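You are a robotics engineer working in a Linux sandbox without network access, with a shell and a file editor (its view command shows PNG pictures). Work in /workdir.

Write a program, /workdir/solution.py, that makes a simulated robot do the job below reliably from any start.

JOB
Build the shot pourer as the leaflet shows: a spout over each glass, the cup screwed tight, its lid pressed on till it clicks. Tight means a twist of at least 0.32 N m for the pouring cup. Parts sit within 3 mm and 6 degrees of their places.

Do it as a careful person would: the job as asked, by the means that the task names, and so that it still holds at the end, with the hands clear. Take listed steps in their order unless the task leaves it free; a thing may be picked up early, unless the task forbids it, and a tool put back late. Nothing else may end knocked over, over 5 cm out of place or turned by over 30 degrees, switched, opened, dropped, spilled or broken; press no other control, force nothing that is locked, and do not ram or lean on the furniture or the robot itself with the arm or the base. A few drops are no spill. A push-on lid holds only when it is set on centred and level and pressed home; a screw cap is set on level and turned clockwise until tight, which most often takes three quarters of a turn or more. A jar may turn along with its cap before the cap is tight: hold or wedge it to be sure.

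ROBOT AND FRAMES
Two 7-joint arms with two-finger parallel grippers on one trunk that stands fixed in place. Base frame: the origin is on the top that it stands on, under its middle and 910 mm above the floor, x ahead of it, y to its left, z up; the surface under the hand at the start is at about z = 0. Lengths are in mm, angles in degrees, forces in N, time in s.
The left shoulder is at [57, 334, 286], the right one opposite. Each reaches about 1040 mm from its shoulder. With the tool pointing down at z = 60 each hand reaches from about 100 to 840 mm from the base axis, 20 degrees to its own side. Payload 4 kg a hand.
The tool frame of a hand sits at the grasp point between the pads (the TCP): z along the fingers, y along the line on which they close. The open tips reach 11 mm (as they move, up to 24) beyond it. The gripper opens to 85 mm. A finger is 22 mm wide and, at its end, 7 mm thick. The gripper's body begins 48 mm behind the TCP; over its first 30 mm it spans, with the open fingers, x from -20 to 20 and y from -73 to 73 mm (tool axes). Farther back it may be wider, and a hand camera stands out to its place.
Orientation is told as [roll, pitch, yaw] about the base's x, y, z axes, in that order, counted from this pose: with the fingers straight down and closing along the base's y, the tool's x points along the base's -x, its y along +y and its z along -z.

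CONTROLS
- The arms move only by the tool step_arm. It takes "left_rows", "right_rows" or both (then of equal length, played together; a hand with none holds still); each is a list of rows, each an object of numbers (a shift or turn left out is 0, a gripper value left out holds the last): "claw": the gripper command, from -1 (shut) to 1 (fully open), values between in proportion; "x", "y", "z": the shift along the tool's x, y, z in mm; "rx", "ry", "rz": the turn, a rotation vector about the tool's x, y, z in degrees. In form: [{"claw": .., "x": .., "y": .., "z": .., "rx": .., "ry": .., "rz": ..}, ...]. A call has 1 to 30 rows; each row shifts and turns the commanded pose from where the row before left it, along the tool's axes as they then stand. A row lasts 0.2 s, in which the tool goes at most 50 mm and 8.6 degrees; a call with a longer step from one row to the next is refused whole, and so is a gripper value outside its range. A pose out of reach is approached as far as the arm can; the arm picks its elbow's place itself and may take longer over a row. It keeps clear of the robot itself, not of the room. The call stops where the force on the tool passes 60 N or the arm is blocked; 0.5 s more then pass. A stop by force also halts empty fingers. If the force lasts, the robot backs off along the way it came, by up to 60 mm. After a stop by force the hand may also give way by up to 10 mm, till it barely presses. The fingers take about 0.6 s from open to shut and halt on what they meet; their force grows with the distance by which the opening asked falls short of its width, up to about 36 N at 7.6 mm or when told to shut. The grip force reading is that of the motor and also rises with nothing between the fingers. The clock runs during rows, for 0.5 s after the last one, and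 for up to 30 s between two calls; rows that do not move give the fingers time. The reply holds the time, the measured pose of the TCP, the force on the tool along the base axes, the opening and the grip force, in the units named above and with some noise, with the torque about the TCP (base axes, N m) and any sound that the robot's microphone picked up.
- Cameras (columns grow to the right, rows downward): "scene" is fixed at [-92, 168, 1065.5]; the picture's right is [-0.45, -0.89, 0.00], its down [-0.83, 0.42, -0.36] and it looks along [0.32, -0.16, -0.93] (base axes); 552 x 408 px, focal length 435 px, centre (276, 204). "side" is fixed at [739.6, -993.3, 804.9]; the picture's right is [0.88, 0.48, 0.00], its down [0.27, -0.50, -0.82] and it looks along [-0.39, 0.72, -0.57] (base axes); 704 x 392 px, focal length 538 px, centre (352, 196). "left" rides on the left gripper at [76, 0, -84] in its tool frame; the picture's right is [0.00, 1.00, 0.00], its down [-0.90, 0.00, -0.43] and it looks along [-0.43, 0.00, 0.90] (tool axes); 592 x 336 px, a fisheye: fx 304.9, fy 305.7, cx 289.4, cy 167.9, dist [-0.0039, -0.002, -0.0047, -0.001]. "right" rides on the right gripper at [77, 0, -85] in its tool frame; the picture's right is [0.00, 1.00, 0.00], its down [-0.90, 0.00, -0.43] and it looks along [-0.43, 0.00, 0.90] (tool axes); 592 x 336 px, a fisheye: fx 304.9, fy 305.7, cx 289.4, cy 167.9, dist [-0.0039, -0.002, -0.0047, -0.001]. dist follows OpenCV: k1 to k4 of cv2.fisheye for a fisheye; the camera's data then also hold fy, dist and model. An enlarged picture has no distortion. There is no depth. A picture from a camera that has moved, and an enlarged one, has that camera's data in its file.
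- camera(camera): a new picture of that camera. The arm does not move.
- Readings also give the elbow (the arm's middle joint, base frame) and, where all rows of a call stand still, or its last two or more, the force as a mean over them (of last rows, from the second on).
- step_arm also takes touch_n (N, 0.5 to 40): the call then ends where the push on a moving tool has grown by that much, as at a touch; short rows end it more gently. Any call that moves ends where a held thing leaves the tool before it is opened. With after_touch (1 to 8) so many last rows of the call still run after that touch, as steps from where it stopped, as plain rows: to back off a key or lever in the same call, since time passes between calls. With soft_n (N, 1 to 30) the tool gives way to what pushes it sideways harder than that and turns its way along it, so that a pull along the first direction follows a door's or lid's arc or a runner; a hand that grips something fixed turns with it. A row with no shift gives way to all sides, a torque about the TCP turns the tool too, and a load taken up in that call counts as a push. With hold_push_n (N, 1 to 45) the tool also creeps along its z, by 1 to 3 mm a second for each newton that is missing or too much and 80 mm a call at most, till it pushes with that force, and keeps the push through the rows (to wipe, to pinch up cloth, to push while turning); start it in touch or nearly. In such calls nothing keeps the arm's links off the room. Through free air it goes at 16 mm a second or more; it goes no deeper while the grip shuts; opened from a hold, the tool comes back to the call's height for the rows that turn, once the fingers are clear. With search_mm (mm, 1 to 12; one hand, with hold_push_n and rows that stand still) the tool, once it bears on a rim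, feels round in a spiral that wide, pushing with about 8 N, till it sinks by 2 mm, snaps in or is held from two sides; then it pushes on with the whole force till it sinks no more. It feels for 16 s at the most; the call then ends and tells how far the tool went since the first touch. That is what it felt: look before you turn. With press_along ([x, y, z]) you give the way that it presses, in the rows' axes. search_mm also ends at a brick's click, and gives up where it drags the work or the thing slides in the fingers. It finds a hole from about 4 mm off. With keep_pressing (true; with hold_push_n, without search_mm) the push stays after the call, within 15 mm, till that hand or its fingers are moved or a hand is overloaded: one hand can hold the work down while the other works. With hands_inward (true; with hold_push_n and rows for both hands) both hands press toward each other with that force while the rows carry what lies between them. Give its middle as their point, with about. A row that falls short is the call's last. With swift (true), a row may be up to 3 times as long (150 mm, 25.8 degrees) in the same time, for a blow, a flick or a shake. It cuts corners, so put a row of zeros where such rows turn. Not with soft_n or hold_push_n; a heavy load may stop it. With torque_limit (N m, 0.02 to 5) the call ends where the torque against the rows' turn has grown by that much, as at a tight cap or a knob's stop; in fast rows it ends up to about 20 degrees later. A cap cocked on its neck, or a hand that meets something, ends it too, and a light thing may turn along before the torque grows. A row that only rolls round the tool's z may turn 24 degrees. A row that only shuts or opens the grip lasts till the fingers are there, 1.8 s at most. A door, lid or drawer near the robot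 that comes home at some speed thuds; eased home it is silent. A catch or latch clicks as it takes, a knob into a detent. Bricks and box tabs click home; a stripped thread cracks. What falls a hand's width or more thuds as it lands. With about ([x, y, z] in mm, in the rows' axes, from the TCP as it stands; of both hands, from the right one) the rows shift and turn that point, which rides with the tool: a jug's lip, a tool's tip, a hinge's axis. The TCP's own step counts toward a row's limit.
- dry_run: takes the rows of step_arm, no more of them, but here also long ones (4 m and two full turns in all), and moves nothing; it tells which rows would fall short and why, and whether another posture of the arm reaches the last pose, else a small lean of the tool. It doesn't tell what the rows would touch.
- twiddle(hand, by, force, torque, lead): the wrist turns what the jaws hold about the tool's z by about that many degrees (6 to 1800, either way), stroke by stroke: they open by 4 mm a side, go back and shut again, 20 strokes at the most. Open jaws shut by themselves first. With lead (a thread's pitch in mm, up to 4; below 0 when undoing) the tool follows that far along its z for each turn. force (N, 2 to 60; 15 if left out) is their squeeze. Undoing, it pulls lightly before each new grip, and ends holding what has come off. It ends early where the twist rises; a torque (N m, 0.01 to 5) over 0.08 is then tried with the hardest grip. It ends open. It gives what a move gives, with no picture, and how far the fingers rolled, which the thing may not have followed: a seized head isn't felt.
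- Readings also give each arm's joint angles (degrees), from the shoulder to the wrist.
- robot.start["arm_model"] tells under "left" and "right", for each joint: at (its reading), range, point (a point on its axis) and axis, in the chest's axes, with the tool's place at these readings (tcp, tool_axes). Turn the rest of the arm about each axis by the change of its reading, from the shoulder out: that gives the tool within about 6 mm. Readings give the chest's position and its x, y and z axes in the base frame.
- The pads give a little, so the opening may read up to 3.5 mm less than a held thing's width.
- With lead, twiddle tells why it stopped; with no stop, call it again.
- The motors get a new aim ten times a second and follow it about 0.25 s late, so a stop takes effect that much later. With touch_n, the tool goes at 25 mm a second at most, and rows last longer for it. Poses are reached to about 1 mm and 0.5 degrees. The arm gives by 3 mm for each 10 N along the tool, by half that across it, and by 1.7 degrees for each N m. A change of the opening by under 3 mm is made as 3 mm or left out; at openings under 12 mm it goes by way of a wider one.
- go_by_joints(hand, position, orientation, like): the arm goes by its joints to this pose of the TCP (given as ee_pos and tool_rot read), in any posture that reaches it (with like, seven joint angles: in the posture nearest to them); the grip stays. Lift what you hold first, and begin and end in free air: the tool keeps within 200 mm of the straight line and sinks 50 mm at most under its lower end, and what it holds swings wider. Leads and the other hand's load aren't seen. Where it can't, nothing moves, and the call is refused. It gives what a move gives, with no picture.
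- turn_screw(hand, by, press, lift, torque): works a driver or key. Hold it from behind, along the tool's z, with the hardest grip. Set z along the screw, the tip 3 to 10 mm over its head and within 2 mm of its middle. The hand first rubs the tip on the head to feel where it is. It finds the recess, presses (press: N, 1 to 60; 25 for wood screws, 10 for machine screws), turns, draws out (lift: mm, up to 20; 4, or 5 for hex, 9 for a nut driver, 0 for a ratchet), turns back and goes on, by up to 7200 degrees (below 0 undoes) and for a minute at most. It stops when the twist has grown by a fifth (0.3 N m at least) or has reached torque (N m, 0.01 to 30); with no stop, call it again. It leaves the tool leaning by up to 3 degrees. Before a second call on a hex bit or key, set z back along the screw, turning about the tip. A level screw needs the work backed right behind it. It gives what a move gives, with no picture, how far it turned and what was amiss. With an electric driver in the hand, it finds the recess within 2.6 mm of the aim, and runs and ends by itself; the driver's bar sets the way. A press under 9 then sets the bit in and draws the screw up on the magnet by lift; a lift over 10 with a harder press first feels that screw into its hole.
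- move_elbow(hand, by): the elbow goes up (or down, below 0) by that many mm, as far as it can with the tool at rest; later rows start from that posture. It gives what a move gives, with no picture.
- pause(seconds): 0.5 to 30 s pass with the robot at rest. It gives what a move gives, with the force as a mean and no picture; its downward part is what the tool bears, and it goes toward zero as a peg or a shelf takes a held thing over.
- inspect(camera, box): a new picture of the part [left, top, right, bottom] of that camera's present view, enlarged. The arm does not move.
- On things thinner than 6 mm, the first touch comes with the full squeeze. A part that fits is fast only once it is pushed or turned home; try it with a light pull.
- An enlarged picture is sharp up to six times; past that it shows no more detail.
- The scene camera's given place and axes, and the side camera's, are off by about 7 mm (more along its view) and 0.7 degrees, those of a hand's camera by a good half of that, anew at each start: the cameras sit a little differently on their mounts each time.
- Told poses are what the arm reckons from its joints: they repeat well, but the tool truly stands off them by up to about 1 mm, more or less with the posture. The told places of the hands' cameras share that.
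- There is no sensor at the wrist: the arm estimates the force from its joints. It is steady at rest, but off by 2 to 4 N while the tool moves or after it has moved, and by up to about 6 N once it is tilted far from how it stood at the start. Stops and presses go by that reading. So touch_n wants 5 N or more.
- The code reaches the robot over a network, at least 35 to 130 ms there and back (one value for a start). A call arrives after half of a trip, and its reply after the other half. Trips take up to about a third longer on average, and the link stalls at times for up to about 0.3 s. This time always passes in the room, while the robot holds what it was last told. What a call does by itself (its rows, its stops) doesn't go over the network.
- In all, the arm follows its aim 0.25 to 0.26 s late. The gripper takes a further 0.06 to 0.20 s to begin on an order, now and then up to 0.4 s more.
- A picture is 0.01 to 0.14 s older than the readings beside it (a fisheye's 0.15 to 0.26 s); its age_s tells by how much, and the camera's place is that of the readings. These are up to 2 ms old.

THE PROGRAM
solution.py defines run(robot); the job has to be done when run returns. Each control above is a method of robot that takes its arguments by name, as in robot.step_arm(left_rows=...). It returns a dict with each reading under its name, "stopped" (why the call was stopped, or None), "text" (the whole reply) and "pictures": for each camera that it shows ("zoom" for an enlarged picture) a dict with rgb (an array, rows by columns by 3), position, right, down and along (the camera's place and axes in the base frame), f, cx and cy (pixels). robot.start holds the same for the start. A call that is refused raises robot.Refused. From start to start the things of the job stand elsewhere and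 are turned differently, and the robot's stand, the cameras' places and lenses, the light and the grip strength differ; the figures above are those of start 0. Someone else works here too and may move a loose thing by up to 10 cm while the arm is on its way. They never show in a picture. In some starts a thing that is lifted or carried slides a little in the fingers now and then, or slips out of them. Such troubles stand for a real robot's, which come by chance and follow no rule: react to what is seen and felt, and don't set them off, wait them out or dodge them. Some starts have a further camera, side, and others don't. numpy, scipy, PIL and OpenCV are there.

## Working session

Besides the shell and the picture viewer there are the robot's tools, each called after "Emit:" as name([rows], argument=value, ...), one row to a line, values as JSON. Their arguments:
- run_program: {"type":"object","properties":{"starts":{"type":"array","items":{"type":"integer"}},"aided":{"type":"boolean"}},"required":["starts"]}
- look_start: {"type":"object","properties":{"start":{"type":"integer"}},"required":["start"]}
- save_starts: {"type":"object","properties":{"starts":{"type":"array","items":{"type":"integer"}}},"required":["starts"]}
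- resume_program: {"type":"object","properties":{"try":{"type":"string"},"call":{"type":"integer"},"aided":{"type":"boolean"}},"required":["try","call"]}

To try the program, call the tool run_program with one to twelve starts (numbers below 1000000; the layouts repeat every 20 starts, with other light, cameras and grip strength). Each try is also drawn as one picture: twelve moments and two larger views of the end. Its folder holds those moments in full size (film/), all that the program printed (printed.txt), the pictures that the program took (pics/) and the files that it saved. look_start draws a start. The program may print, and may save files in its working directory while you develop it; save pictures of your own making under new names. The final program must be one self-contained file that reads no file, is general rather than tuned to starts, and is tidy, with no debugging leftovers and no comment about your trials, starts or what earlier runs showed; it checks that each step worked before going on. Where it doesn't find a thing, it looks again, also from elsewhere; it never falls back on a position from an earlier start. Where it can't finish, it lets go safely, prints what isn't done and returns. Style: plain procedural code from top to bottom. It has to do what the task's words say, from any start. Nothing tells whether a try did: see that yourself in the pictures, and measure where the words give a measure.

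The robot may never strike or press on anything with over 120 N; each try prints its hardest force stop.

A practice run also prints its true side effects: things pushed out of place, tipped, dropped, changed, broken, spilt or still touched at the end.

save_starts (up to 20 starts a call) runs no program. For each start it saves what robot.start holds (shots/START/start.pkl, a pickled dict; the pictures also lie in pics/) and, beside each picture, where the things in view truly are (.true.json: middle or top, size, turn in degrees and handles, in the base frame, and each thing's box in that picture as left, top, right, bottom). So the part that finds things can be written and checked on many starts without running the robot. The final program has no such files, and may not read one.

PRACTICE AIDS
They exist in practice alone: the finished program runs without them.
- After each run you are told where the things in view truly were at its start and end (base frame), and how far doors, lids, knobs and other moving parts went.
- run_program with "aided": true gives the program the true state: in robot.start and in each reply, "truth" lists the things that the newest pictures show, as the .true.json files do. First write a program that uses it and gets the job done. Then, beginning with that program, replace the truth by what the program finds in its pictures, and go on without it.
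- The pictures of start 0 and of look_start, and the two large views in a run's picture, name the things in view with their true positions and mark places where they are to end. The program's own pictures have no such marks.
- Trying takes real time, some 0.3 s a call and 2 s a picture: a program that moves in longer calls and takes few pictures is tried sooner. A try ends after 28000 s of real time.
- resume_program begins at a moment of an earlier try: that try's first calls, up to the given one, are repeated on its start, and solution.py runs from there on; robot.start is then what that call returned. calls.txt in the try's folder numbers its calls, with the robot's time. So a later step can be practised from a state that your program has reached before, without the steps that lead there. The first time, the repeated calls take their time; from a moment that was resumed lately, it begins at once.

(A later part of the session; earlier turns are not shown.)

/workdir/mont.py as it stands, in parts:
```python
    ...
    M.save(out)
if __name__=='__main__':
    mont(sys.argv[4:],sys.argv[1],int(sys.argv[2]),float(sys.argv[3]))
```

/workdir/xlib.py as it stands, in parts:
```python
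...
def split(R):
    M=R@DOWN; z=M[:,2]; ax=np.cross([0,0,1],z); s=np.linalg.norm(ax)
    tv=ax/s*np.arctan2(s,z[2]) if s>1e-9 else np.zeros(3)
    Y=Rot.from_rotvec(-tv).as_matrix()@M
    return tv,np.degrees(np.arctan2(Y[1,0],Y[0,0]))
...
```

Emit:
run_program(starts=[0], aided=true)

```text
start 0: the program ran to its end; ended at 100 s after 80 calls; force stops 0; side effects: none; picture: runs/004_start0/film.png
truly, at the start (base frame, mm): marble base middle [339.0, 20.0, 29.0], turned -90.0 degrees; walnut column middle [530.0, 349.0, 47.0], turned 139.0 degrees; brass hub middle [304.0, 395.0, 35.0], turned -90.0 degrees; shot glass middle [172.0, 137.0, 37.0], turned 107.0 degrees; copper spout middle [169.0, 0.0, 15.0], turned 31.0 degrees; shot glass middle [279.0, 211.0, 37.0], turned 107.0 degrees; copper spout middle [290.0, -376.0, 19.0], turned -40.0 degrees; shot glass middle [407.0, 406.0, 37.0], turned -109.0 degrees; copper spout middle [179.0, -156.0, 19.0], turned -51.0 degrees; shot glass middle [533.0, 287.0, 37.0], turned -101.0 degrees; copper spout middle [194.0, -317.0, 19.0], turned 101.0 degrees; shot glass middle [355.0, 196.0, 37.0], turned -79.0 degrees; copper spout middle [294.0, -205.0, 19.0], turned -157.0 degrees; shot glass middle [455.0, 282.0, 37.0], turned -156.0 degrees; copper spout middle [368.0, -375.0, 19.0], turned -123.0 degrees; pouring cup middle [430.0, -196.0, 57.0], turned 82.0 degrees
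truly, at the end (base frame, mm): marble base middle [339.0, 20.0, 29.0], turned -90.0 degrees; walnut column middle [530.0, 349.0, 47.0], turned 139.0 degrees; brass hub middle [304.0, 395.0, 35.0], turned -90.0 degrees; shot glass middle [172.0, 137.0, 37.0], turned 107.0 degrees; copper spout middle [169.0, 0.0, 15.0], turned 31.0 degrees; shot glass middle [279.0, 211.0, 37.0], turned 107.0 degrees; copper spout middle [290.0, -376.0, 19.0], turned -40.0 degrees; shot glass middle [407.0, 406.0, 37.0], turned -109.0 degrees; copper spout middle [179.0, -156.0, 19.0], turned -51.0 degrees; shot glass middle [533.0, 287.0, 37.0], turned -101.0 degrees; copper spout middle [194.0, -317.0, 19.0], turned 101.0 degrees; shot glass middle [355.0, 196.0, 37.0], turned -79.0 degrees; copper spout middle [294.0, -205.0, 19.0], turned -157.0 degrees; shot glass middle [455.0, 282.0, 37.0], turned -156.0 degrees; copper spout middle [368.0, -375.0, 19.0], turned -123.0 degrees; pouring cup middle [430.0, -196.0, 57.0], turned 82.0 degrees
 141, 9, 32, -54] F [0.3, 0.5, -1.7] T [0.14, 0.0, 0.02] op 85.1 0.0 None t 40.5 []
GO [322.3 291.  147.6] left [323.9, 290.1, 148.2] [0.5, -29.9, 99.2] J [-14, 49, -75, 120, 51, 90, -9] F [0.0, 1.4, -1.1] T [-0.2, 0.14, -0.17] op 85.1 0.0 None t 44.6 []
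GO [512.9 328.7 179.3] left [515.3, 327.8, 179.5] [0.0, 0.2, 49.4] J [-40, 67, -97, 94, 66, 95, 74] F [-1.0, 0.0, -0.1] T [-0.2, -0.08, 0.05] op 85.1 0.1 None t 46.8 []
GO [550.3 331.9 179.3] left [552.1, 330.2, 179.3] [0.1, 0.2, 139.9] J [-38, 58, -81, 87, 57, 84, -5] F [-0.9, -0.4, -0.1] T [-0.05, -0.13, 0.04] op 85.1 0.1 None t 50.0 []
GO [530.  444.4 168.4] left [532.2, 443.3, 168.8] [0.1, -24.8, -90.0] J [-58, 55, -63, 81, 23, 72, -91] F [0.0, -1.4, 0.9] T [0.07, -0.21, 0.14] op 85.1 0.0 None t 54.1 []
GO [286.7  20.  216.5] right [287.7, 18.9, 216.1] [0.1, 0.0, 0.1] J [27, 26, -43, 99, 19, 63, 104] F [-1.1, -0.1, 0.3] T [-0.18, -0.06, -0.1] op 85.1 0.0 None t 63.9 []
GO [339.   72.3 216.5] right [338.8, 72.3, 216.2] [-0.2, 0.1, -89.8] J [43, 30, -19, 85, 10, 66, 27] F [-0.6, -1.3, -0.6] T [0.13, -0.13, 0.12] op 85.1 0.0 None t 67.6 []
GO [390.5  29.1 216.5] right [391.1, 29.1, 216.1] [-0.1, -0.3, -170.2] J [48, 29, 1, 86, -1, 66, -37] F [-0.5, 0.0, 0.0] T [-0.21, 0.02, -0.04] op 85.1 0.0 None t 70.4 []
GO [356.9 -29.1 216.5] right [357.3, -29.4, 217.1] [0.0, 0.0, 110.1] J [59, 21, 19, 99, -8, 61, -107] F [0.3, -0.3, -1.6] T [0.15, 0.08, 0.01] op 85.1 0.1 None t 73.2 []
GO [ 388.4 -172.   232.4] right [389.5, -172.0, 233.4] [0.2, 0.0, -29.7] J [11, 13, -18, 106, 4, 61, 120] F [-0.7, 0.1, -0.4] T [-0.16, 0.16, -0.07] op 85.1 0.1 None t 79.6 []
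GO [ 460.9 -159.2  232.4] right [461.2, -158.3, 233.1] [0.2, -0.1, -129.9] J [26, 21, 4, 94, -1, 64, 28] F [0.3, -1.0, -1.0] T [0.03, -0.08, -0.03] op 85.1 0.1 None t 82.9 []
GO [ 473.2 -314.6  201.9] right [473.9, -314.3, 202.3] [0.1, -25.0, 110.0] J [5, 31, 28, 94, -33, 79, -36] F [0.1, 0.5, -0.9] T [0.0, 0.25, 0.01] op 85.1 0.1 None t 86.9 []
GO [ 342.1 -358.2  160.3] right [343.3, -358.3, 160.8] [0.0, 0.1, -32.7] J [-18, 10, -13, 127, 3, 43, 149] F [0.5, -0.4, -0.4] T [0.1, 0.18, 0.06] op 85.1 0.0 None t 93.3 []
GO [ 384.8 -349.1  160.3] right [385.7, -349.0, 160.6] [-0.1, -0.2, -122.9] J [0, 14, 5, 121, -1, 45, 62] F [-0.1, -0.3, -0.6] T [-0.12, 0.03, -0.08] op 85.1 0.1 None t 96.4 []
GO [ 454.4 -431.1  146.8] right [455.5, -430.4, 147.1] [0.2, -25.1, 147.0] J [-4, 42, 26, 84, -19, 83, 1] F [-0.2, 0.3, -1.7] T [-0.21, 0.09, -0.08] op 85.1 0.0 None t 99.5 []
```

```bash
cd /workdir; d=runs/004_start0; head -22 $d/printed.txt | cut -c1-130; cat > pm.py <<'EOF'
import sys,pickle,numpy as np,cv2
def tile(ims,out,cols,size=None):
    if size: ims=[cv2.resize(i,(int(i.shape[1]*size/i.shape[0]),size),interpolation=cv2.INTER_AREA) for i in ims]
    h=max(i.shape[0] for i in ims);w=max(i.shape[1] for i in ims)
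    M=np.zeros((h*((len(ims)+cols-1)//cols),w*cols,3),np.uint8)
    for k,i in enumerate(ims):M[k//cols*h:k//cols*h+i.shape[0],k%cols*w:k%cols*w+i.shape[1]]=i
    cv2.imwrite(out,M[...,::-1])
if __name__=='__main__':
    ims=[]
    for f in sys.argv[4:]:
        i=np.ascontiguousarray(pickle.load(open(f,'rb'))['pic']['rgb']).copy();cv2.putText(i,f.split('/')[-1][:-4],(3,18),0,0.6,(255,255,0),1);ims.append(i)
    tile(ims,sys.argv[1],int(sys.argv[2]),int(sys.argv[3]))
EOF
python3 pm.py v/a.png 3 592 $d/{base1,sock1,sock4,hub0,hub2,hub3}.pkl;python3 pm.py v/b.png 4 440 $d/{col0,col2,glass0,glass2,cup1,cup2,lid2,lid5,spout2,spout3,spout4,spout5}.pkl
```

```text
GO [400. 200. 250.] left [399.8, 199.6, 250.3] [0.1, 0.1, 40.2] J [-25, 21, -60, 103, 20, 67, 98] F [-0.2, 0.4, -0.3] T [-0.04, 0.
 left [399.9, 200.1, 250.2] [0.1, 0.3, 40.0] J [-25, 21, -61, 103, 20, 67, 98] F [-0.4, -0.2, -0.2] T [0.05, -0.03, -0.02] op 85.1
 left [399.9, 200.1, 250.3] [0.1, 0.3, 40.0] J [-25, 21, -61, 103, 20, 67, 98] F [-0.5, 0.0, -0.2] T [0.01, -0.05, -0.02] op 85.1 
 left [399.9, 200.1, 250.3] [0.1, 0.3, 40.0] J [-25, 21, -61, 103, 20, 67, 98] F [-0.2, -0.1, -0.4] T [0.03, 0.03, 0.0] op 85.1 0.
GO [400.3 200.  250. ] left [399.9, 200.1, 250.3] [0.1, 0.3, 40.0] J [-25, 21, -61, 103, 20, 67, 98] F [-0.3, -0.1, -0.4] T [0.02,
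GO [400.6 200.  250. ] left [399.9, 200.1, 250.3] [0.1, 0.3, 40.0] J [-25, 21, -61, 103, 20, 67, 98] F [-0.5, -0.3, -0.4] T [0.05,
GO [400.9 200.  250. ] left [401.1, 199.8, 250.1] [0.1, 0.3, 40.0] J [-25, 21, -61, 103, 20, 67, 98] F [-0.5, 0.2, -0.3] T [-0.06,
GO [401.2 200.  250. ] left [401.1, 199.9, 250.1] [0.1, 0.3, 40.0] J [-25, 21, -61, 103, 20, 67, 98] F [-0.4, 0.0, -0.5] T [-0.04,
GO [401.5 200.  250. ] left [401.1, 199.9, 250.1] [0.1, 0.3, 40.0] J [-25, 21, -61, 103, 20, 67, 98] F [-0.4, 0.1, -0.4] T [-0.05,
GO [401.8 200.  250. ] left [402.1, 199.5, 250.0] [0.1, 0.3, 40.0] J [-25, 22, -60, 103, 20, 67, 98] F [-0.5, 0.1, -0.6] T [-0.04,
GO [401.8 200.  249.5] left [402.0, 199.4, 250.0] [0.1, 0.3, 40.0] J [-25, 22, -60, 103, 20, 67, 98] F [-0.5, 0.1, -0.7] T [-0.06,
GO [401.8 200.  249. ] left [401.9, 199.2, 248.9] [0.1, 0.3, 40.0] J [-24, 22, -60, 103, 20, 67, 98] F [-0.4, -0.1, -0.1] T [-0.04
GO [401.8 200.  248.5] left [401.9, 199.2, 249.0] [0.1, 0.3, 40.0] J [-24, 22, -60, 103, 20, 67, 98] F [-0.3, -0.1, -0.3] T [-0.03
GO [286.7  20.  216.5] left [286.0, 19.8, 216.7] [0.0, 0.2, 0.0] J [9, 30, -65, 104, 30, 66, 96] F [-0.6, 0.8, -0.4] T [-0.15, -0.
GO [339.  -32.3 216.5] left [339.2, -33.1, 217.1] [0.2, 0.0, 90.0] J [29, 30, -36, 91, 18, 66, 21] F [-0.8, 1.0, -1.1] T [-0.19, 0
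GO [390.5  10.9 216.5] left [390.7, 10.5, 216.9] [0.0, -0.2, 169.8] J [34, 26, -15, 91, 7, 64, -40] F [-0.4, 0.3, -1.8] T [-0.19, 
GO [356.9  69.1 216.5] left [357.0, 68.8, 216.8] [0.2, 0.0, -110.0] J [43, 17, 2, 104, -1, 59, -110] F [0.3, -0.2, -0.3] T [0.06, 
GO [332.1   0.9 163.4] left [332.0, -0.2, 163.8] [0.2, 20.0, -109.8] J [63, 34, 4, 92, 14, 68, -137] F [0.3, 1.3, -0.8] T [-0.14, 
GO [339.  -50.2 145.2] left [338.6, -50.9, 145.6] [0.2, -20.0, 89.8] J [41, 49, -37, 76, 33, 85, 8] F [-0.2, 1.8, -2.5] T [0.0, 0.
GO [281.4 368.1 185.3] left [282.9, 368.2, 185.5] [0.0, 0.1, 49.6] J [-90, 6, -83, 132, 8, 48, 132] F [-0.6, -0.1, -0.4] T [0.01, 
GO [330.9 372.4 185.3] left [333.1, 371.5, 185.3] [0.3, -0.1, 139.6] J [-53, 11, -50, 125, 11, 49, 37] F [-1.2, 0.3, -0.1] T [-0.0
GO [292.2 380.9 188.3] left [294.4, 380.3, 188.7] [0.2, 20.0, -130.1] J [-57, -12, -54, 141, 9, 32, -54] F [0.3, 0.5, -1.7] T [0.1
```

View /workdir/v/a.png

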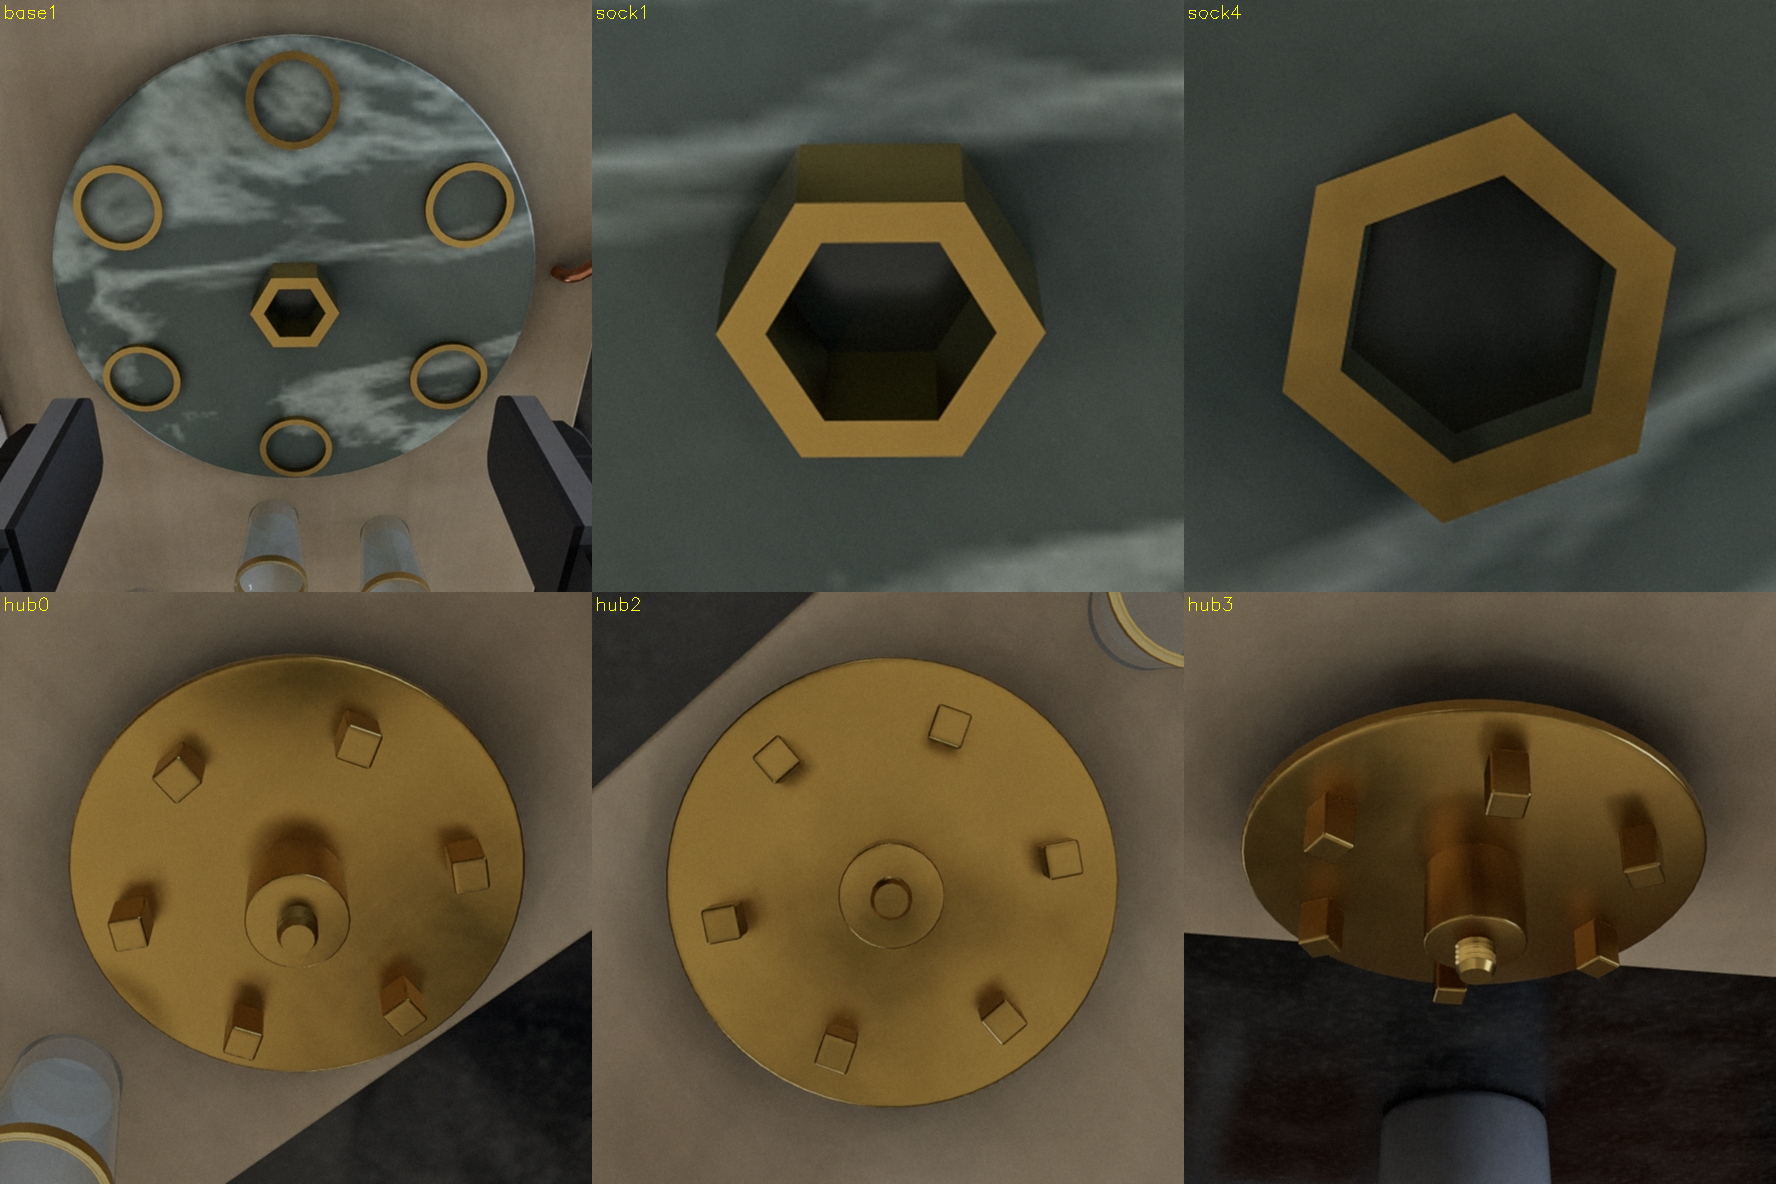

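View /workdir/v/b.png

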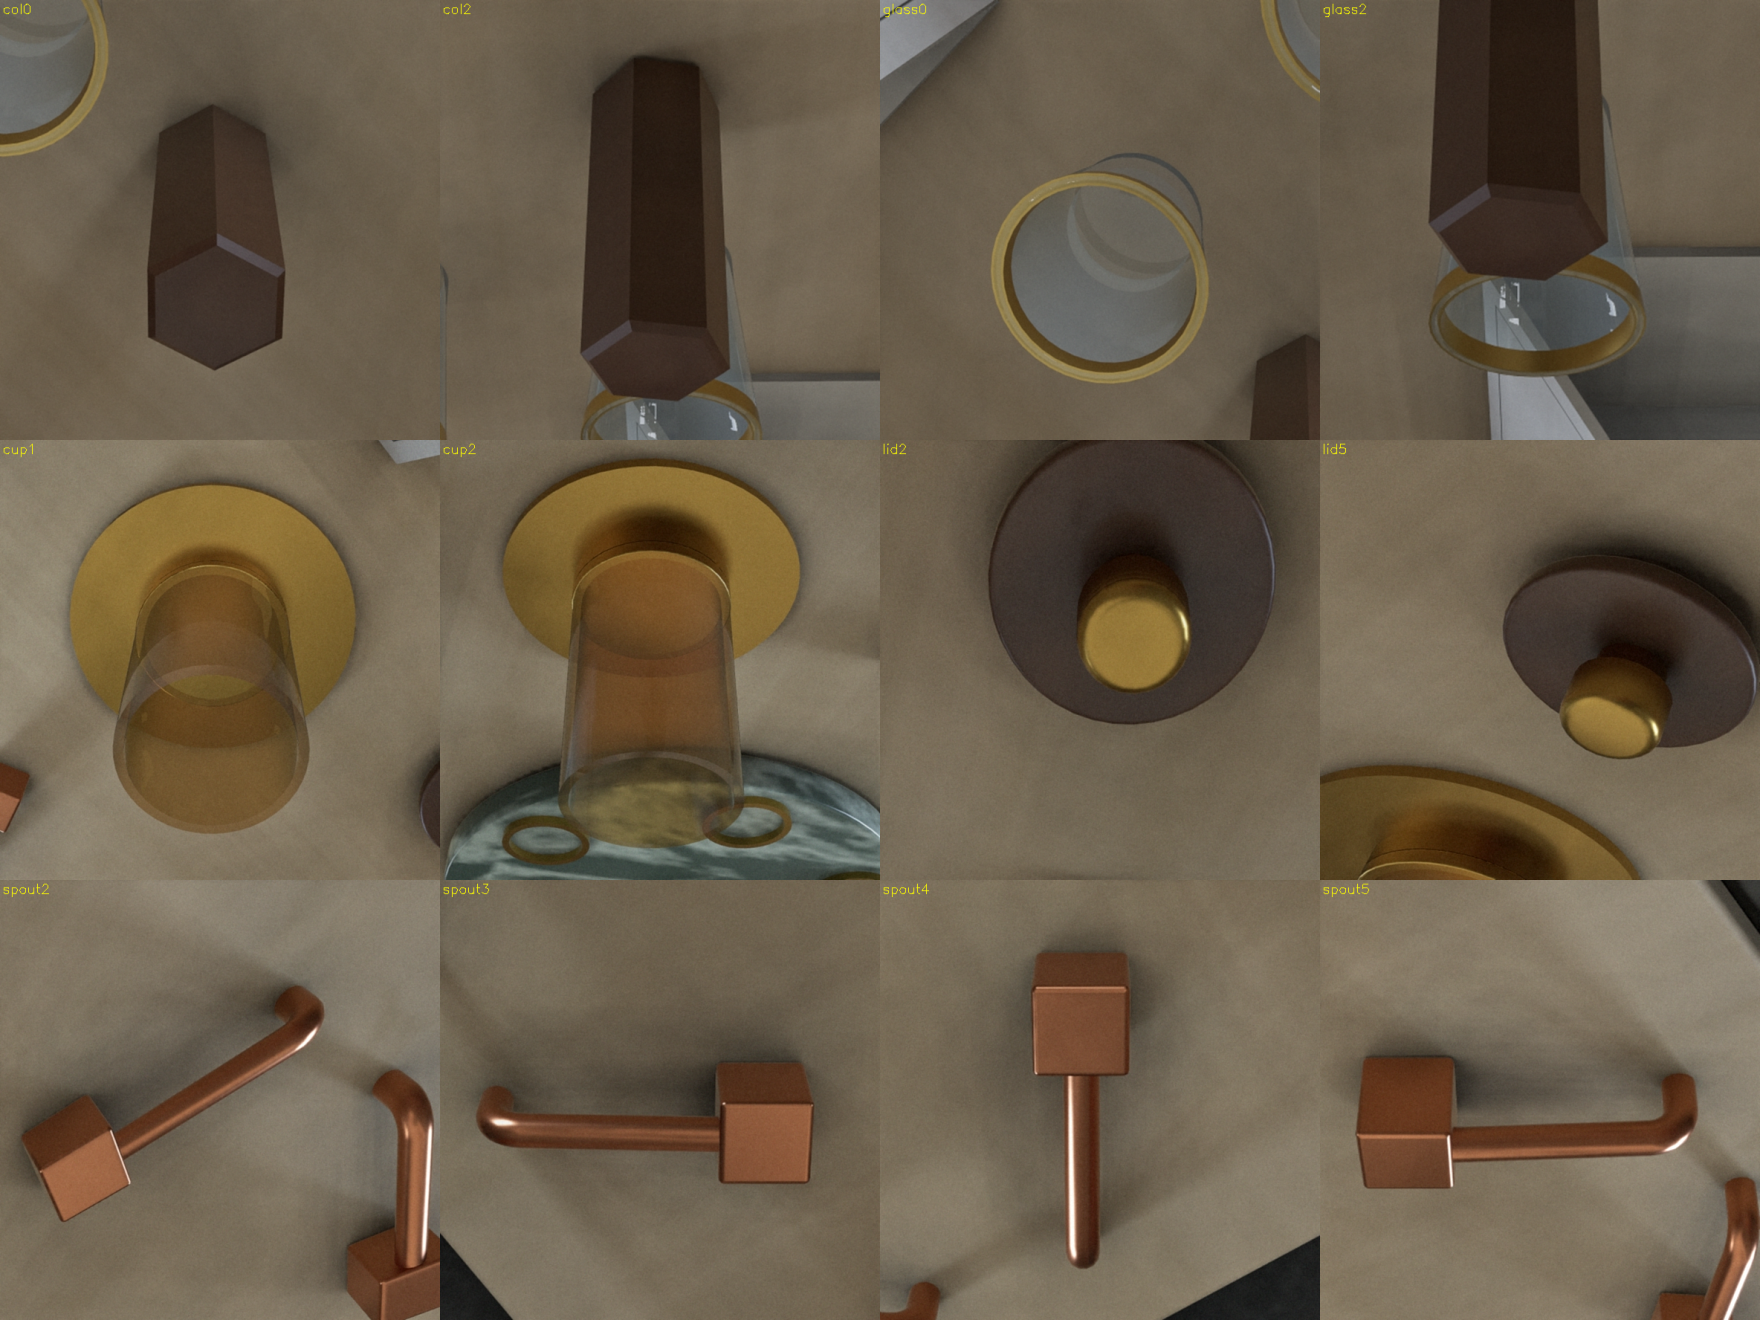

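```bash
cd /workdir; mkdir -p src; cat > src/10_geom.py <<'EOF'
import cv2
import numpy as np
from scipy.optimize import least_squares
from scipy.spatial.transform import Rotation


# ---------------------------------------------------------------- frames (4 x 4, mm, degrees)

def shift(x=0.0, y=0.0, z=0.0):
    frame = np.eye(4)
    frame[:3, 3] = x, y, z
    return frame


def turn(x=0.0, y=0.0, z=0.0):
    """The frame that is turned by this rotation vector."""
    frame = np.eye(4)
    frame[:3, :3] = cv2.Rodrigues(np.radians([x, y, z]))[0]
    return frame


def nudge(six):
    return shift(*six[:3]) @ turn(*six[3:])


def inverse(frame):
    back = np.eye(4)
    back[:3, :3] = frame[:3, :3].T
    back[:3, 3] = -frame[:3, :3].T @ frame[:3, 3]
    return back


def carry(frame, points):
    return np.asarray(points, float) @ frame[:3, :3].T + frame[:3, 3]


def turn_of(frame):
    return Rotation.from_matrix(frame[:3, :3]).as_rotvec(degrees=True)


def heading(vector):
    return np.degrees(np.arctan2(vector[1], vector[0]))


def lean(frame):
    """The angle between a frame's z and the vertical."""
    return np.degrees(np.arccos(np.clip(frame[2, 2], -1, 1)))


def wrap(angle, period=360):
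    return (angle + period / 2) % period - period / 2


def length(vector):
    return np.linalg.norm(vector, axis=-1)


def unit(vector):
    return vector / (length(vector)[..., None] + 1e-12)


def gap(one, other):
    """How far two frames are apart, in mm and in degrees."""
    between = inverse(one) @ other
    return length(between[:3, 3]), length(turn_of(between))


EOF
cat > src/20_mesh.py <<'EOF'
# ---------------------------------------------------------------- shapes

def lathe(profile, sides=36, frame=np.eye(4), skip=(), spacing=2.5, clear=False):
    """A body from its (radius, height) profile, which runs outward, up and inward again.

    With few sides it is a prism, the radius being that of its flats, one of which faces x.
    The edges are sampled as points, each with its direction and the normals of its two faces.
    The profile's corners in skip give no edge; a clear body hides nothing."""
    profile = np.array(profile, float)
    angles = (np.arange(sides + 1) - 0.5) * 2 * np.pi / sides
    radii = profile[:, :1] / np.cos(np.pi / sides)
    grid = carry(frame, np.dstack([radii * np.cos(angles), radii * np.sin(angles), profile[:, 1:] + 0 * angles]))
    faces = np.stack([grid[:-1, :-1], grid[:-1, 1:], grid[1:, 1:], grid[1:, :-1]], axis=2)
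    normals = unit(np.cross(faces[:, :, 2] - faces[:, :, 0], faces[:, :, 3] - faces[:, :, 1]))
    edges = []
    for i, (radius, height) in enumerate(profile):
        lines = []
        if radius > 0 and i not in skip:
            lines.append((grid[i, :-1], grid[i, 1:], normals[max(i - 1, 0)], normals[min(i, len(faces) - 1)], True))
        if i < len(faces) and abs(profile[i + 1, 1] - height) > 1.6:
            lines.append((grid[i, :-1], grid[i + 1, :-1], np.roll(normals[i], 1, axis=0), normals[i], sides <= 6))
        for start, end, one, other, sharp in lines:
            count = max(1, round(length(end[0] - start[0]) / spacing))
            for share in (np.arange(count) + 0.5) / count:
                edges.append(np.column_stack([start + share * (end - start), unit(end - start), one, other,
                                              np.full(sides, sharp)]))
    return {"edges": np.vstack(edges), "faces": faces.reshape(-1, 4, 3)[:0 if clear else None]}


def joined(*bodies):
    return {key: np.concatenate([body[key] for body in bodies]) for key in ("edges", "faces")}


def pipe(start, end, radius):
    along = np.subtract(end, start)
    frame = shift(*start) @ turn(y=np.degrees(np.arctan2(along[0], along[2])))
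    return lathe([(radius, 0), (radius, length(along))], 16, frame, skip=(0, 1))


EOF
cat > src/30_fit.py <<'EOF'
# ---------------------------------------------------------------- fitting shapes to pictures

def project(view, points):
    seen = carry(inverse(view["frame"]), points)
    return view["f"] * seen[..., :2] / np.maximum(seen[..., 2:], 1) + view["centre"]


def on_plane(view, pixels, height):
    """Where the rays through these pixels meet a level plane."""
    flat = (np.asarray(pixels, float) - view["centre"]) / view["f"]
    rays = np.concatenate([flat, np.ones_like(flat[..., :1])], axis=-1) @ view["frame"][:3, :3].T
    eye = view["frame"][:3, 3]
    return eye + rays * (height - eye[2]) / np.minimum(rays[..., 2:], -1e-3)


def hidden(eye, points, faces):
    """Which points have one of these four-cornered faces between them and the eye."""
    corners = (faces - eye).astype(np.float32)
    normals = np.cross(corners[:, 2] - corners[:, 0], corners[:, 3] - corners[:, 1])
    depths = np.sum(normals * corners[:, 0], axis=1)
    corners, normals, depths = corners[depths < 0], normals[depths < 0], depths[depths < 0]
    rays = (points - eye).astype(np.float32)
    covered = (rays - 1.2 * unit(rays)) @ normals.T < depths
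    for k in range(4):
        covered &= rays @ np.cross(corners[:, k], corners[:, (k + 1) % 4]).T <= 0
    return covered.any(axis=1)


def visible_edges(view, shape, pose, screens=()):
    """The edge samples of a shape that a view shows; screens are faces that stand in the way."""
    eye = carry(inverse(pose), view["frame"][:3, 3])
    edges = shape["edges"]
    one, other = (np.sum(edges[:, k:k + 3] * (eye - edges[:, :3]), axis=1) > 0 for k in (6, 9))
    edges = edges[np.where(edges[:, 12] > 0, one | other, one != other)]
    pixels = project(view, carry(pose, edges[:, :3]))
    edges = edges[np.all((pixels > 5) & (pixels < np.array(view["grey"].shape[1::-1]) - 6), axis=1)]
    faces = np.concatenate([shape["faces"], *(carry(inverse(pose), s) for s in (view["fingers"], *screens))])
    return edges[~hidden(eye, edges[:, :3], faces)]


def sample(image, pixels):
    pixels = pixels.astype(np.float32)
    return cv2.remap(image, pixels[..., 0], pixels[..., 1], cv2.INTER_LINEAR, borderMode=cv2.BORDER_REPLICATE)


def find_edges(view, edges, pose, reach):
    """For each sample: its pixel, its normal, the offset to the best edge nearby, that edge's strength."""
    points = carry(pose, edges[:, :3])
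    pixels = project(view, points)
    along = unit(project(view, points + 0.1 * edges[:, 3:6] @ pose[:3, :3].T) - pixels)
    normals = along[:, ::-1] * (-1, 1)
    steps = np.arange(-np.ceil(2 * reach) - 2, np.ceil(2 * reach) + 3)
    spots = pixels[:, None] + steps[:, None] * normals[:, None]
    slopes = [sum(sample(view[key], spots + k * along[:, None]) for k in (-2, 0, 2)) / 3 for key in ("dx", "dy")]
    across = length(slopes[0] * normals[:, None, :1] + slopes[1] * normals[:, None, 1:])
    lengthwise = length(slopes[0] * along[:, None, :1] + slopes[1] * along[:, None, 1:])
    before, middle, after = across[:, :-2], across[:, 1:-1], across[:, 2:]
    strength = np.maximum(middle - 1.5 * lengthwise[:, 1:-1], 0) / view["grain"]
    strength = strength ** 2 / (strength ** 2 + 9) * ((middle >= before) & (middle > after))
    offsets = steps[1:-1] + np.clip((after - before) / (2 * (2 * middle - before - after) + 1e-9), -0.5, 0.5)
    best = np.argmax(strength * np.sqrt(middle) * np.exp(-0.5 * (offsets / reach) ** 2), axis=1)
    rows = np.arange(len(edges))
    return pixels, normals, offsets[rows, best], strength[rows, best]


def fit(shape, pose, views, spread, reach=3.0, screens=()):
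    """Moves a shape till its edges lie on those of the views; gives its pose and the share that matches.

    spread tells how far the pose may be off along and about its own axes; reach is the first search width in mm."""
    spread, first = np.array(spread, float) + 1e-6, pose
    total = np.zeros(6)
    trials = [nudge(0.01 * axis) for axis in np.eye(6)]
    for turn_number, width in enumerate(np.geomspace(reach, 0.35, 12)):
        if turn_number % 4 == 0:
            shown = [(view, visible_edges(view, shape, pose, screens)) for view in views]
            shown = [(view, edges) for view, edges in shown if len(edges) > 8]
        if not shown:
            return pose, 0.0
        slopes, offsets, strengths = [], [], []
        for view, edges in shown:
            scale = view["f"] / length(pose[:3, 3] - view["frame"][:3, 3])
            pixels, normals, offset, strength = find_edges(view, edges, pose, max(1.2, width * scale))
            moved = [project(view, carry(pose @ trial, edges[:, :3])) - pixels for trial in trials]
            slopes.append(np.sum(np.array(moved) * normals, axis=2).T / (0.01 * scale))
            offsets.append(offset / scale)
            strengths.append(strength)
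        slopes, offsets, strengths = np.vstack(slopes), np.concatenate(offsets), np.concatenate(strengths)
        step = np.zeros(6)
        for soft in (1.0, 0.7, 0.5, 0.5):
            weights = strengths / (1 + ((offsets - slopes @ step) / (soft * width)) ** 2) ** 2 / (0.5 + width) ** 2
            step = np.linalg.solve(slopes.T * weights @ slopes + np.diag(spread ** -2),
                                   slopes.T @ (weights * offsets) - total / spread ** 2)
        total += step
        pose = first @ nudge(total)
    return pose, float(np.mean(strengths * np.exp(-0.5 * ((offsets - slopes @ step) / 0.45) ** 2)))


def prepare(picture, frame):
    """A view: a picture with its camera's true frame and its slopes."""
    smooth = cv2.GaussianBlur(np.sqrt(picture["rgb"].astype(np.float32) + 4), (0, 0), 1.0)
    grey = smooth.mean(axis=2, keepdims=True)
    stressed = 2.5 * smooth - 1.5 * grey
    dx, dy = (cv2.Sobel(stressed, cv2.CV_32F, *order, scale=1 / 8) for order in ((1, 0), (0, 1)))
    return {"frame": frame, "f": picture["f"], "centre": np.array([picture["cx"], picture["cy"]]) - 0.5,
            "rgb": picture["rgb"], "grey": grey[..., 0], "dx": dx, "dy": dy, "fingers": np.zeros((0, 4, 3)),
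            "grain": max(0.02, float(np.percentile(length(dx[::4, ::4]), 35)))}


def told_frame(picture):
    frame = shift(*picture["position"])
    axes = np.column_stack([picture[key] for key in ("right", "down", "along")])
    frame[:3, :3] = Rotation.from_matrix(axes).as_matrix()
    return frame


EOF
cat > dev.py <<'EOF'
import pickle,glob,sys,json,time
for f in ('10_geom','20_mesh','30_fit'): exec(open(f'/workdir/src/{f}.py').read())
from pm import tile
np.set_printoptions(precision=2,suppress=True,linewidth=160)
def load(f,cal=None):
    d=pickle.load(open(f,'rb'));T=told_frame(d['pic'])
    v=prepare(d['pic'],T@cal[d['hand']] if cal else T);v['told']=T;v['hand']=d['hand'];v['d']=d;v['name']=f
    return v
def draw(v,items,up=1,col=(0,255,255)):
    im=cv2.resize(np.ascontiguousarray(v['rgb']),None,fx=up,fy=up,interpolation=cv2.INTER_CUBIC)
    for sh,T in items:
        e=visible_edges(v,sh,T)
        for p in project(v,carry(T,e[:,:3])):
            cv2.circle(im,tuple(np.round(((p+.5)*up-.5)*16).astype(int)),14,col,-1,cv2.LINE_AA,4)
    return im
def geofit(build,g,views,posef,q,camf=None,reach=(3,2,1.5,1,.7,.5,.5,.4,.4,.4),prior=3):
    """fit dims g (dict) and extra params q; build(g)->shape; posef(q,i)->pose; camf(q,i)->frame"""
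    names=list(g);x=np.array([g[n] for n in names]+list(q),float);k=len(names);x0=x.copy()
    for w in reach:
        mk=lambda x:build(dict(zip(names,x[:k])))
        sh=mk(x);sh['edges']=np.c_[sh['edges'],np.arange(len(sh['edges']))]
        shs=[mk(x+0.001*np.eye(len(x))[j]) if j<k else sh for j in range(len(x))]
        J=[];O=[];W=[]
        for i,v in enumerate(views):
            if camf:v['frame']=camf(x[k:],i)
            T=posef(x[k:],i);e=visible_edges(v,sh,T);idx=e[:,-1].astype(int)
            sc=v['f']/length(T[:3,3]-v['frame'][:3,3])
            px,n,o,s=find_edges(v,e,T,max(1.2,w*sc));Jv=[]
            for j in range(len(x)):
                xx=x+0.001*np.eye(len(x))[j];vv=dict(v)
                if camf:vv['frame']=camf(xx[k:],i)
                E=shs[j]['edges'] if len(shs[j]['edges'])==len(sh['edges']) else sh['edges']
                Jv.append(np.sum((project(vv,carry(posef(xx[k:],i),E[idx,:3]))-px)*n,1)/0.001/sc)
            J.append(np.array(Jv).T);O.append(o/sc);W.append(s)
        J=np.vstack(J);O=np.concatenate(O);W=np.concatenate(W);st=np.zeros(len(x))
        for it in range(4):
            ww=W/(1+((O-J@st)/(0.7*w))**2)**2
            A=J.T*ww@J+np.eye(len(x))*.1/prior**2
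            st=np.linalg.solve(A,J.T@(ww*O)-(x-x0)*.1/prior**2)
        x+=st
    print({n:round(a,2) for n,a in zip(names,x.tolist())},x[k:k+15],'rms',np.sqrt(np.sum(ww*(O-J@st)**2)/ww.sum()).round(3))
    if camf:
        for i,v in enumerate(views):v['frame']=camf(x[k:],i)
    return dict(zip(names,x[:k])),x[k:]
EOF
cat > g1.py <<'EOF'
from dev import *
D='runs/004_start0/'
def base(g):
    z=g['top']
    return joined(lathe([(125,0),(125,z),(0,z)],96,skip=(0,),spacing=8),
      lathe([(g['ho'],z),(g['ho'],40),(g['hi'],40),(g['hi'],z)],6,skip=(3,)),
      *[lathe([(g['ro'],z),(g['ro'],z+g['rh']),(g['ri'],z+g['rh']),(g['ri'],z)],36,turn(z=60*k)@shift(g['R']),skip=(0,3),spacing=4) for k in range(6)])
g=dict(top=20,ho=19.5,hi=13.6,ro=21,ri=17.5,rh=3,R=96)
V=[load(D+f'{n}{k}.pkl') for n in('base','sock') for k in range(6)]+[load(D+f'rbase{k}.pkl') for k in range(4)]
for v in V[:6]+V[12:]:
    T,s=fit(base(g),shift(339,20,9)@turn(z=-90),[v],[5,5,5,1,1,2],6);print(T[:3,3],turn_of(T),s)
posef=lambda q,i:shift(339+q[0],20+q[1],9+q[15])@turn(z=-90+q[2])
camf=lambda q,i:V[i]['told']@nudge(q[3:9] if V[i]['hand']=='left' else q[9:15])
g,q=geofit(base,g,V,posef,np.zeros(16),camf,reach=(6,5,4,3,2,2,1.5,1,.7,.5,.5,.4,.4));print(q[15])
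pickle.dump({'left':nudge(q[3:9]),'right':nudge(q[9:15])},open('cal0.pkl','wb'))
for v in V:
    T,s=fit(base(g),posef(q,0),[v],[5,5,5,.01,.01,2],1);print(v['name'][-10:],T[:3,3],turn_of(T),round(s,2),round(v['grain'],3))
tile([draw(V[i],[(base(g),posef(q,0))]) for i in (1,7,11)],'v/a.png',3)
EOF
time python3 g1.py
```

```text
[342.35  20.01   5.27] [ -0.39  -0.01 -89.58] 0.6040965228261203
[339.79  22.75   4.01] [ -0.99  -1.37 -89.71] 0.46856198109185276
[337.41  21.68   4.07] [  0.23  -1.51 -89.6 ] 0.4767464558331395
[337.83  18.53   4.78] [  0.72   1.32 -89.52] 0.48369484967825893
[338.25  18.82   3.03] [  0.2    0.46 -89.69] 0.560270841473971
[339.5   25.11   4.7 ] [ -0.8   -0.93 -89.72] 0.46020418701642857
[342.92  16.97  12.05] [ -0.08   1.2  -89.87] 0.4844664813752112
[336.19  16.98  12.53] [  0.89   0.83 -89.82] 0.4862592189260742
[335.63  22.25  11.93] [  1.56   0.01 -89.88] 0.4903234450900661
[340.66  23.39  11.87] [ -1.33  -0.67 -89.8 ] 0.47960047382284776
{'top': 20.0, 'ho': 19.2, 'hi': 13.29, 'ro': 19.87, 'ri': 19.86, 'rh': -0.73, 'R': 100.27} [  0.2    0.28   0.6   -0.98  -2.23 -12.39  -0.24   0.28  -0.11   1.67 -10.14  -4.31  -0.96   0.2   -0.59] rms 0.185
-0.3831274935421887
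/base0.pkl [339.78  20.68   7.99] [ -0.    -0.   -89.38] 0.58 0.049
/base1.pkl [339.24  20.52   8.6 ] [ -0.     0.   -89.54] 0.57 0.05
/base2.pkl [339.62  20.74   8.66] [ -0.     0.   -89.47] 0.6 0.055
/base3.pkl [339.29  20.58   9.07] [ -0.    0.  -89.2] 0.55 0.053
/base4.pkl [339.03  20.28   8.38] [ -0.    -0.   -88.32] 0.56 0.053
/base5.pkl [339.19  20.82   8.15] [  0.     0.   -89.28] 0.55 0.057
/sock0.pkl [340.12  20.35   8.61] [  0.    -0.   -89.37] 0.87 0.045
/sock1.pkl [339.57  21.25   8.04] [  0.     0.   -89.62] 0.89 0.044
/sock2.pkl [339.12  20.2    8.49] [ -0.     0.   -89.37] 0.88 0.048
/sock3.pkl [338.88  20.43   8.72] [ -0.    -0.   -89.47] 0.87 0.048
/sock4.pkl [338.77  20.41   8.05] [ -0.     0.   -89.64] 0.78 0.049
/sock5.pkl [338.86  21.12   8.25] [  0.     0.   -89.59] 0.95 0.047
rbase0.pkl [339.66  19.78   8.52] [ -0.    0.  -89.5] 0.52 0.066
rbase1.pkl [339.1   20.13   8.07] [  0.     0.   -89.24] 0.52 0.065
rbase2.pkl [338.57  19.99   7.45] [  0.    -0.   -89.36] 0.53 0.071
rbase3.pkl [339.18  19.76   8.06] [ -0.     0.   -89.28] 0.51 0.067
real	0m3.207s
user	0m5.215s
sys	0m0.327s
```

View /workdir/v/a.png

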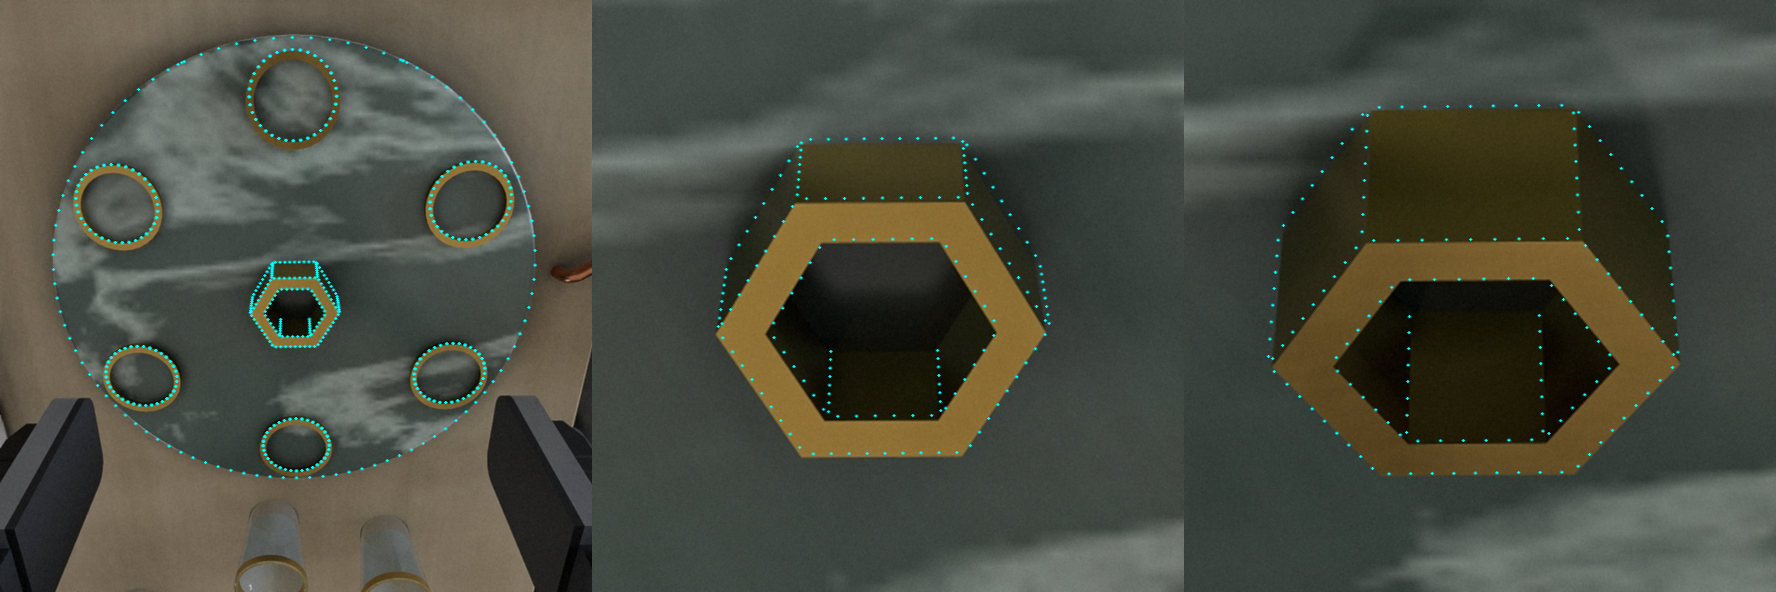

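```bash
cd /workdir; python3 - <<'EOF'
s=open('src/20_mesh.py').read()
s=s.replace("def lathe(profile, sides=36, frame=np.eye(4), skip=(), spacing=2.5, clear=False):","def lathe(profile, sides=36, frame=np.eye(4), tint=(0, 0, 0), skip=(), spacing=2.5, clear=False):")
s=s.replace("np.full(sides, sharp)]))","np.full(sides, sharp), np.tile(tint, (sides, 1))]))")
s=s.replace("""    The profile's corners in skip give no edge; a clear body hides nothing.""","""    tint is how its colour differs from that of its background. The profile's corners in skip
    give no edge; a clear body hides nothing.""")
s=s.replace("16, frame, skip=(0, 1))","16, frame, REDDER, skip=(0, 1))")
s=s.replace("def lathe(","YELLOWER = (0.5, 0.3, -0.8)\nREDDER = (0.8, -0.5, -0.3)\n\n\ndef lathe(",1)
open('src/20_mesh.py','w').write(s)
s=open('src/30_fit.py').read()
s=s.replace("""    edges = edges[np.where(edges[:, 12] > 0, one | other, one != other)]
""","""    tints = edges[:, 13:16] * (one != other)[:, None]
    edges = np.column_stack([edges[:, :13], tints, edges[:, 16:]])[np.where(edges[:, 12] > 0, one | other, one != other)]
""")
s=s.replace("""    normals = along[:, ::-1] * (-1, 1)
""","""    normals = along[:, ::-1] * (-1, 1)
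    outward = project(view, points + 0.1 * (edges[:, 6:9] + edges[:, 9:12]) @ pose[:3, :3].T) - pixels
    normals *= np.where(np.sum(outward * normals, axis=1) < 0, -1, 1)[:, None]
""")
s=s.replace("""    across = length(slopes[0] * normals[:, None, :1] + slopes[1] * normals[:, None, 1:])
""","""    change = slopes[0] * normals[:, None, :1] + slopes[1] * normals[:, None, 1:]
    across = length(change)
""")
s=s.replace("""    offsets = steps[1:-1]""","""    strength *= np.where(np.sum(change[:, 1:-1] * edges[:, None, 13:16], axis=2) > 0.05 * middle, 0.15, 1)
    offsets = steps[1:-1]""")
open('src/30_fit.py','w').write(s)
s=open('g1.py').read()
s=s.replace("g=dict(top=20,ho=19.5,hi=13.6,ro=21,ri=17.5,rh=3,R=96)","g=dict(top=20,ho=19.2,hi=13.3,ro=21,ri=17.5,rh=3,R=100)")
s=s.replace("shift(g['R']),skip","shift(g['R']),YELLOWER,skip").replace("6,skip=(3,)","6,tint=YELLOWER,skip=(3,)")
s=s.replace("g,q=geofit(base,g,V,posef,np.zeros(16),camf,reach=(6,5,4,3,2,2,1.5,1,.7,.5,.5,.4,.4))","_,q=geofit(lambda _:base(g),{},V,posef,np.zeros(16),camf,reach=(6,5,4,3,2,2,1.5,1));g,q=geofit(base,g,V,posef,q,camf,reach=(1.5,1.5,1,1,.7,.5,.5,.4,.4))")
open('g1.py','w').write(s)
EOF
python3 g1.py | tail -19
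```

```text
{} [  0.25   0.28   0.61  -0.93  -1.46 -14.92  -0.1    0.29  -0.15   1.47  -3.34  -8.15   0.35   0.26  -0.4 ] rms 0.366
{'top': 20.0, 'ho': 19.18, 'hi': 13.27, 'ro': 21.36, 'ri': 17.6, 'rh': 4.01, 'R': 98.55} [  0.15   0.27   0.33  -0.46  -1.38 -12.56  -0.08   0.19   0.05   0.65  -4.17  -4.91   0.21   0.4   -0.06] rms 0.15
-0.35482378495353734
/base0.pkl [339.38  20.61   8.46] [ -0.    -0.   -89.53] 0.87 0.049
/base1.pkl [339.2   20.31   8.71] [  0.     0.   -89.67] 0.85 0.05
/base2.pkl [339.82  20.69   8.76] [ -0.    0.  -89.6] 0.89 0.055
/base3.pkl [339.35  20.74   9.17] [  0.     0.   -89.46] 0.85 0.053
/base4.pkl [339.13  20.29   8.52] [  0.    -0.   -89.73] 0.89 0.053
/base5.pkl [339.05  20.21   8.72] [  0.     0.   -89.64] 0.79 0.057
/sock0.pkl [339.95  20.36   9.  ] [  0.    -0.   -89.55] 0.87 0.045
/sock1.pkl [339.56  21.08   8.43] [  0.     0.   -89.81] 0.9 0.044
/sock2.pkl [339.29  20.16   8.88] [ -0.     0.   -89.56] 0.88 0.048
/sock3.pkl [338.95  20.59   9.11] [ -0.    -0.   -89.66] 0.87 0.048
/sock4.pkl [338.85  20.23   8.52] [ -0.    -0.   -89.78] 0.76 0.049
/sock5.pkl [338.77  21.04   8.57] [  0.    0.  -89.8] 0.95 0.047
rbase0.pkl [339.63  19.6    8.49] [  0.   -0.  -89.7] 0.88 0.066
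rbase1.pkl [339.03  20.15   8.49] [ -0.    -0.   -89.67] 0.83 0.065
rbase2.pkl [339.14  20.07   8.38] [ -0.    -0.   -89.69] 0.85 0.071
rbase3.pkl [339.28  19.45   8.1 ] [ -0.     0.   -89.72] 0.82 0.067
```

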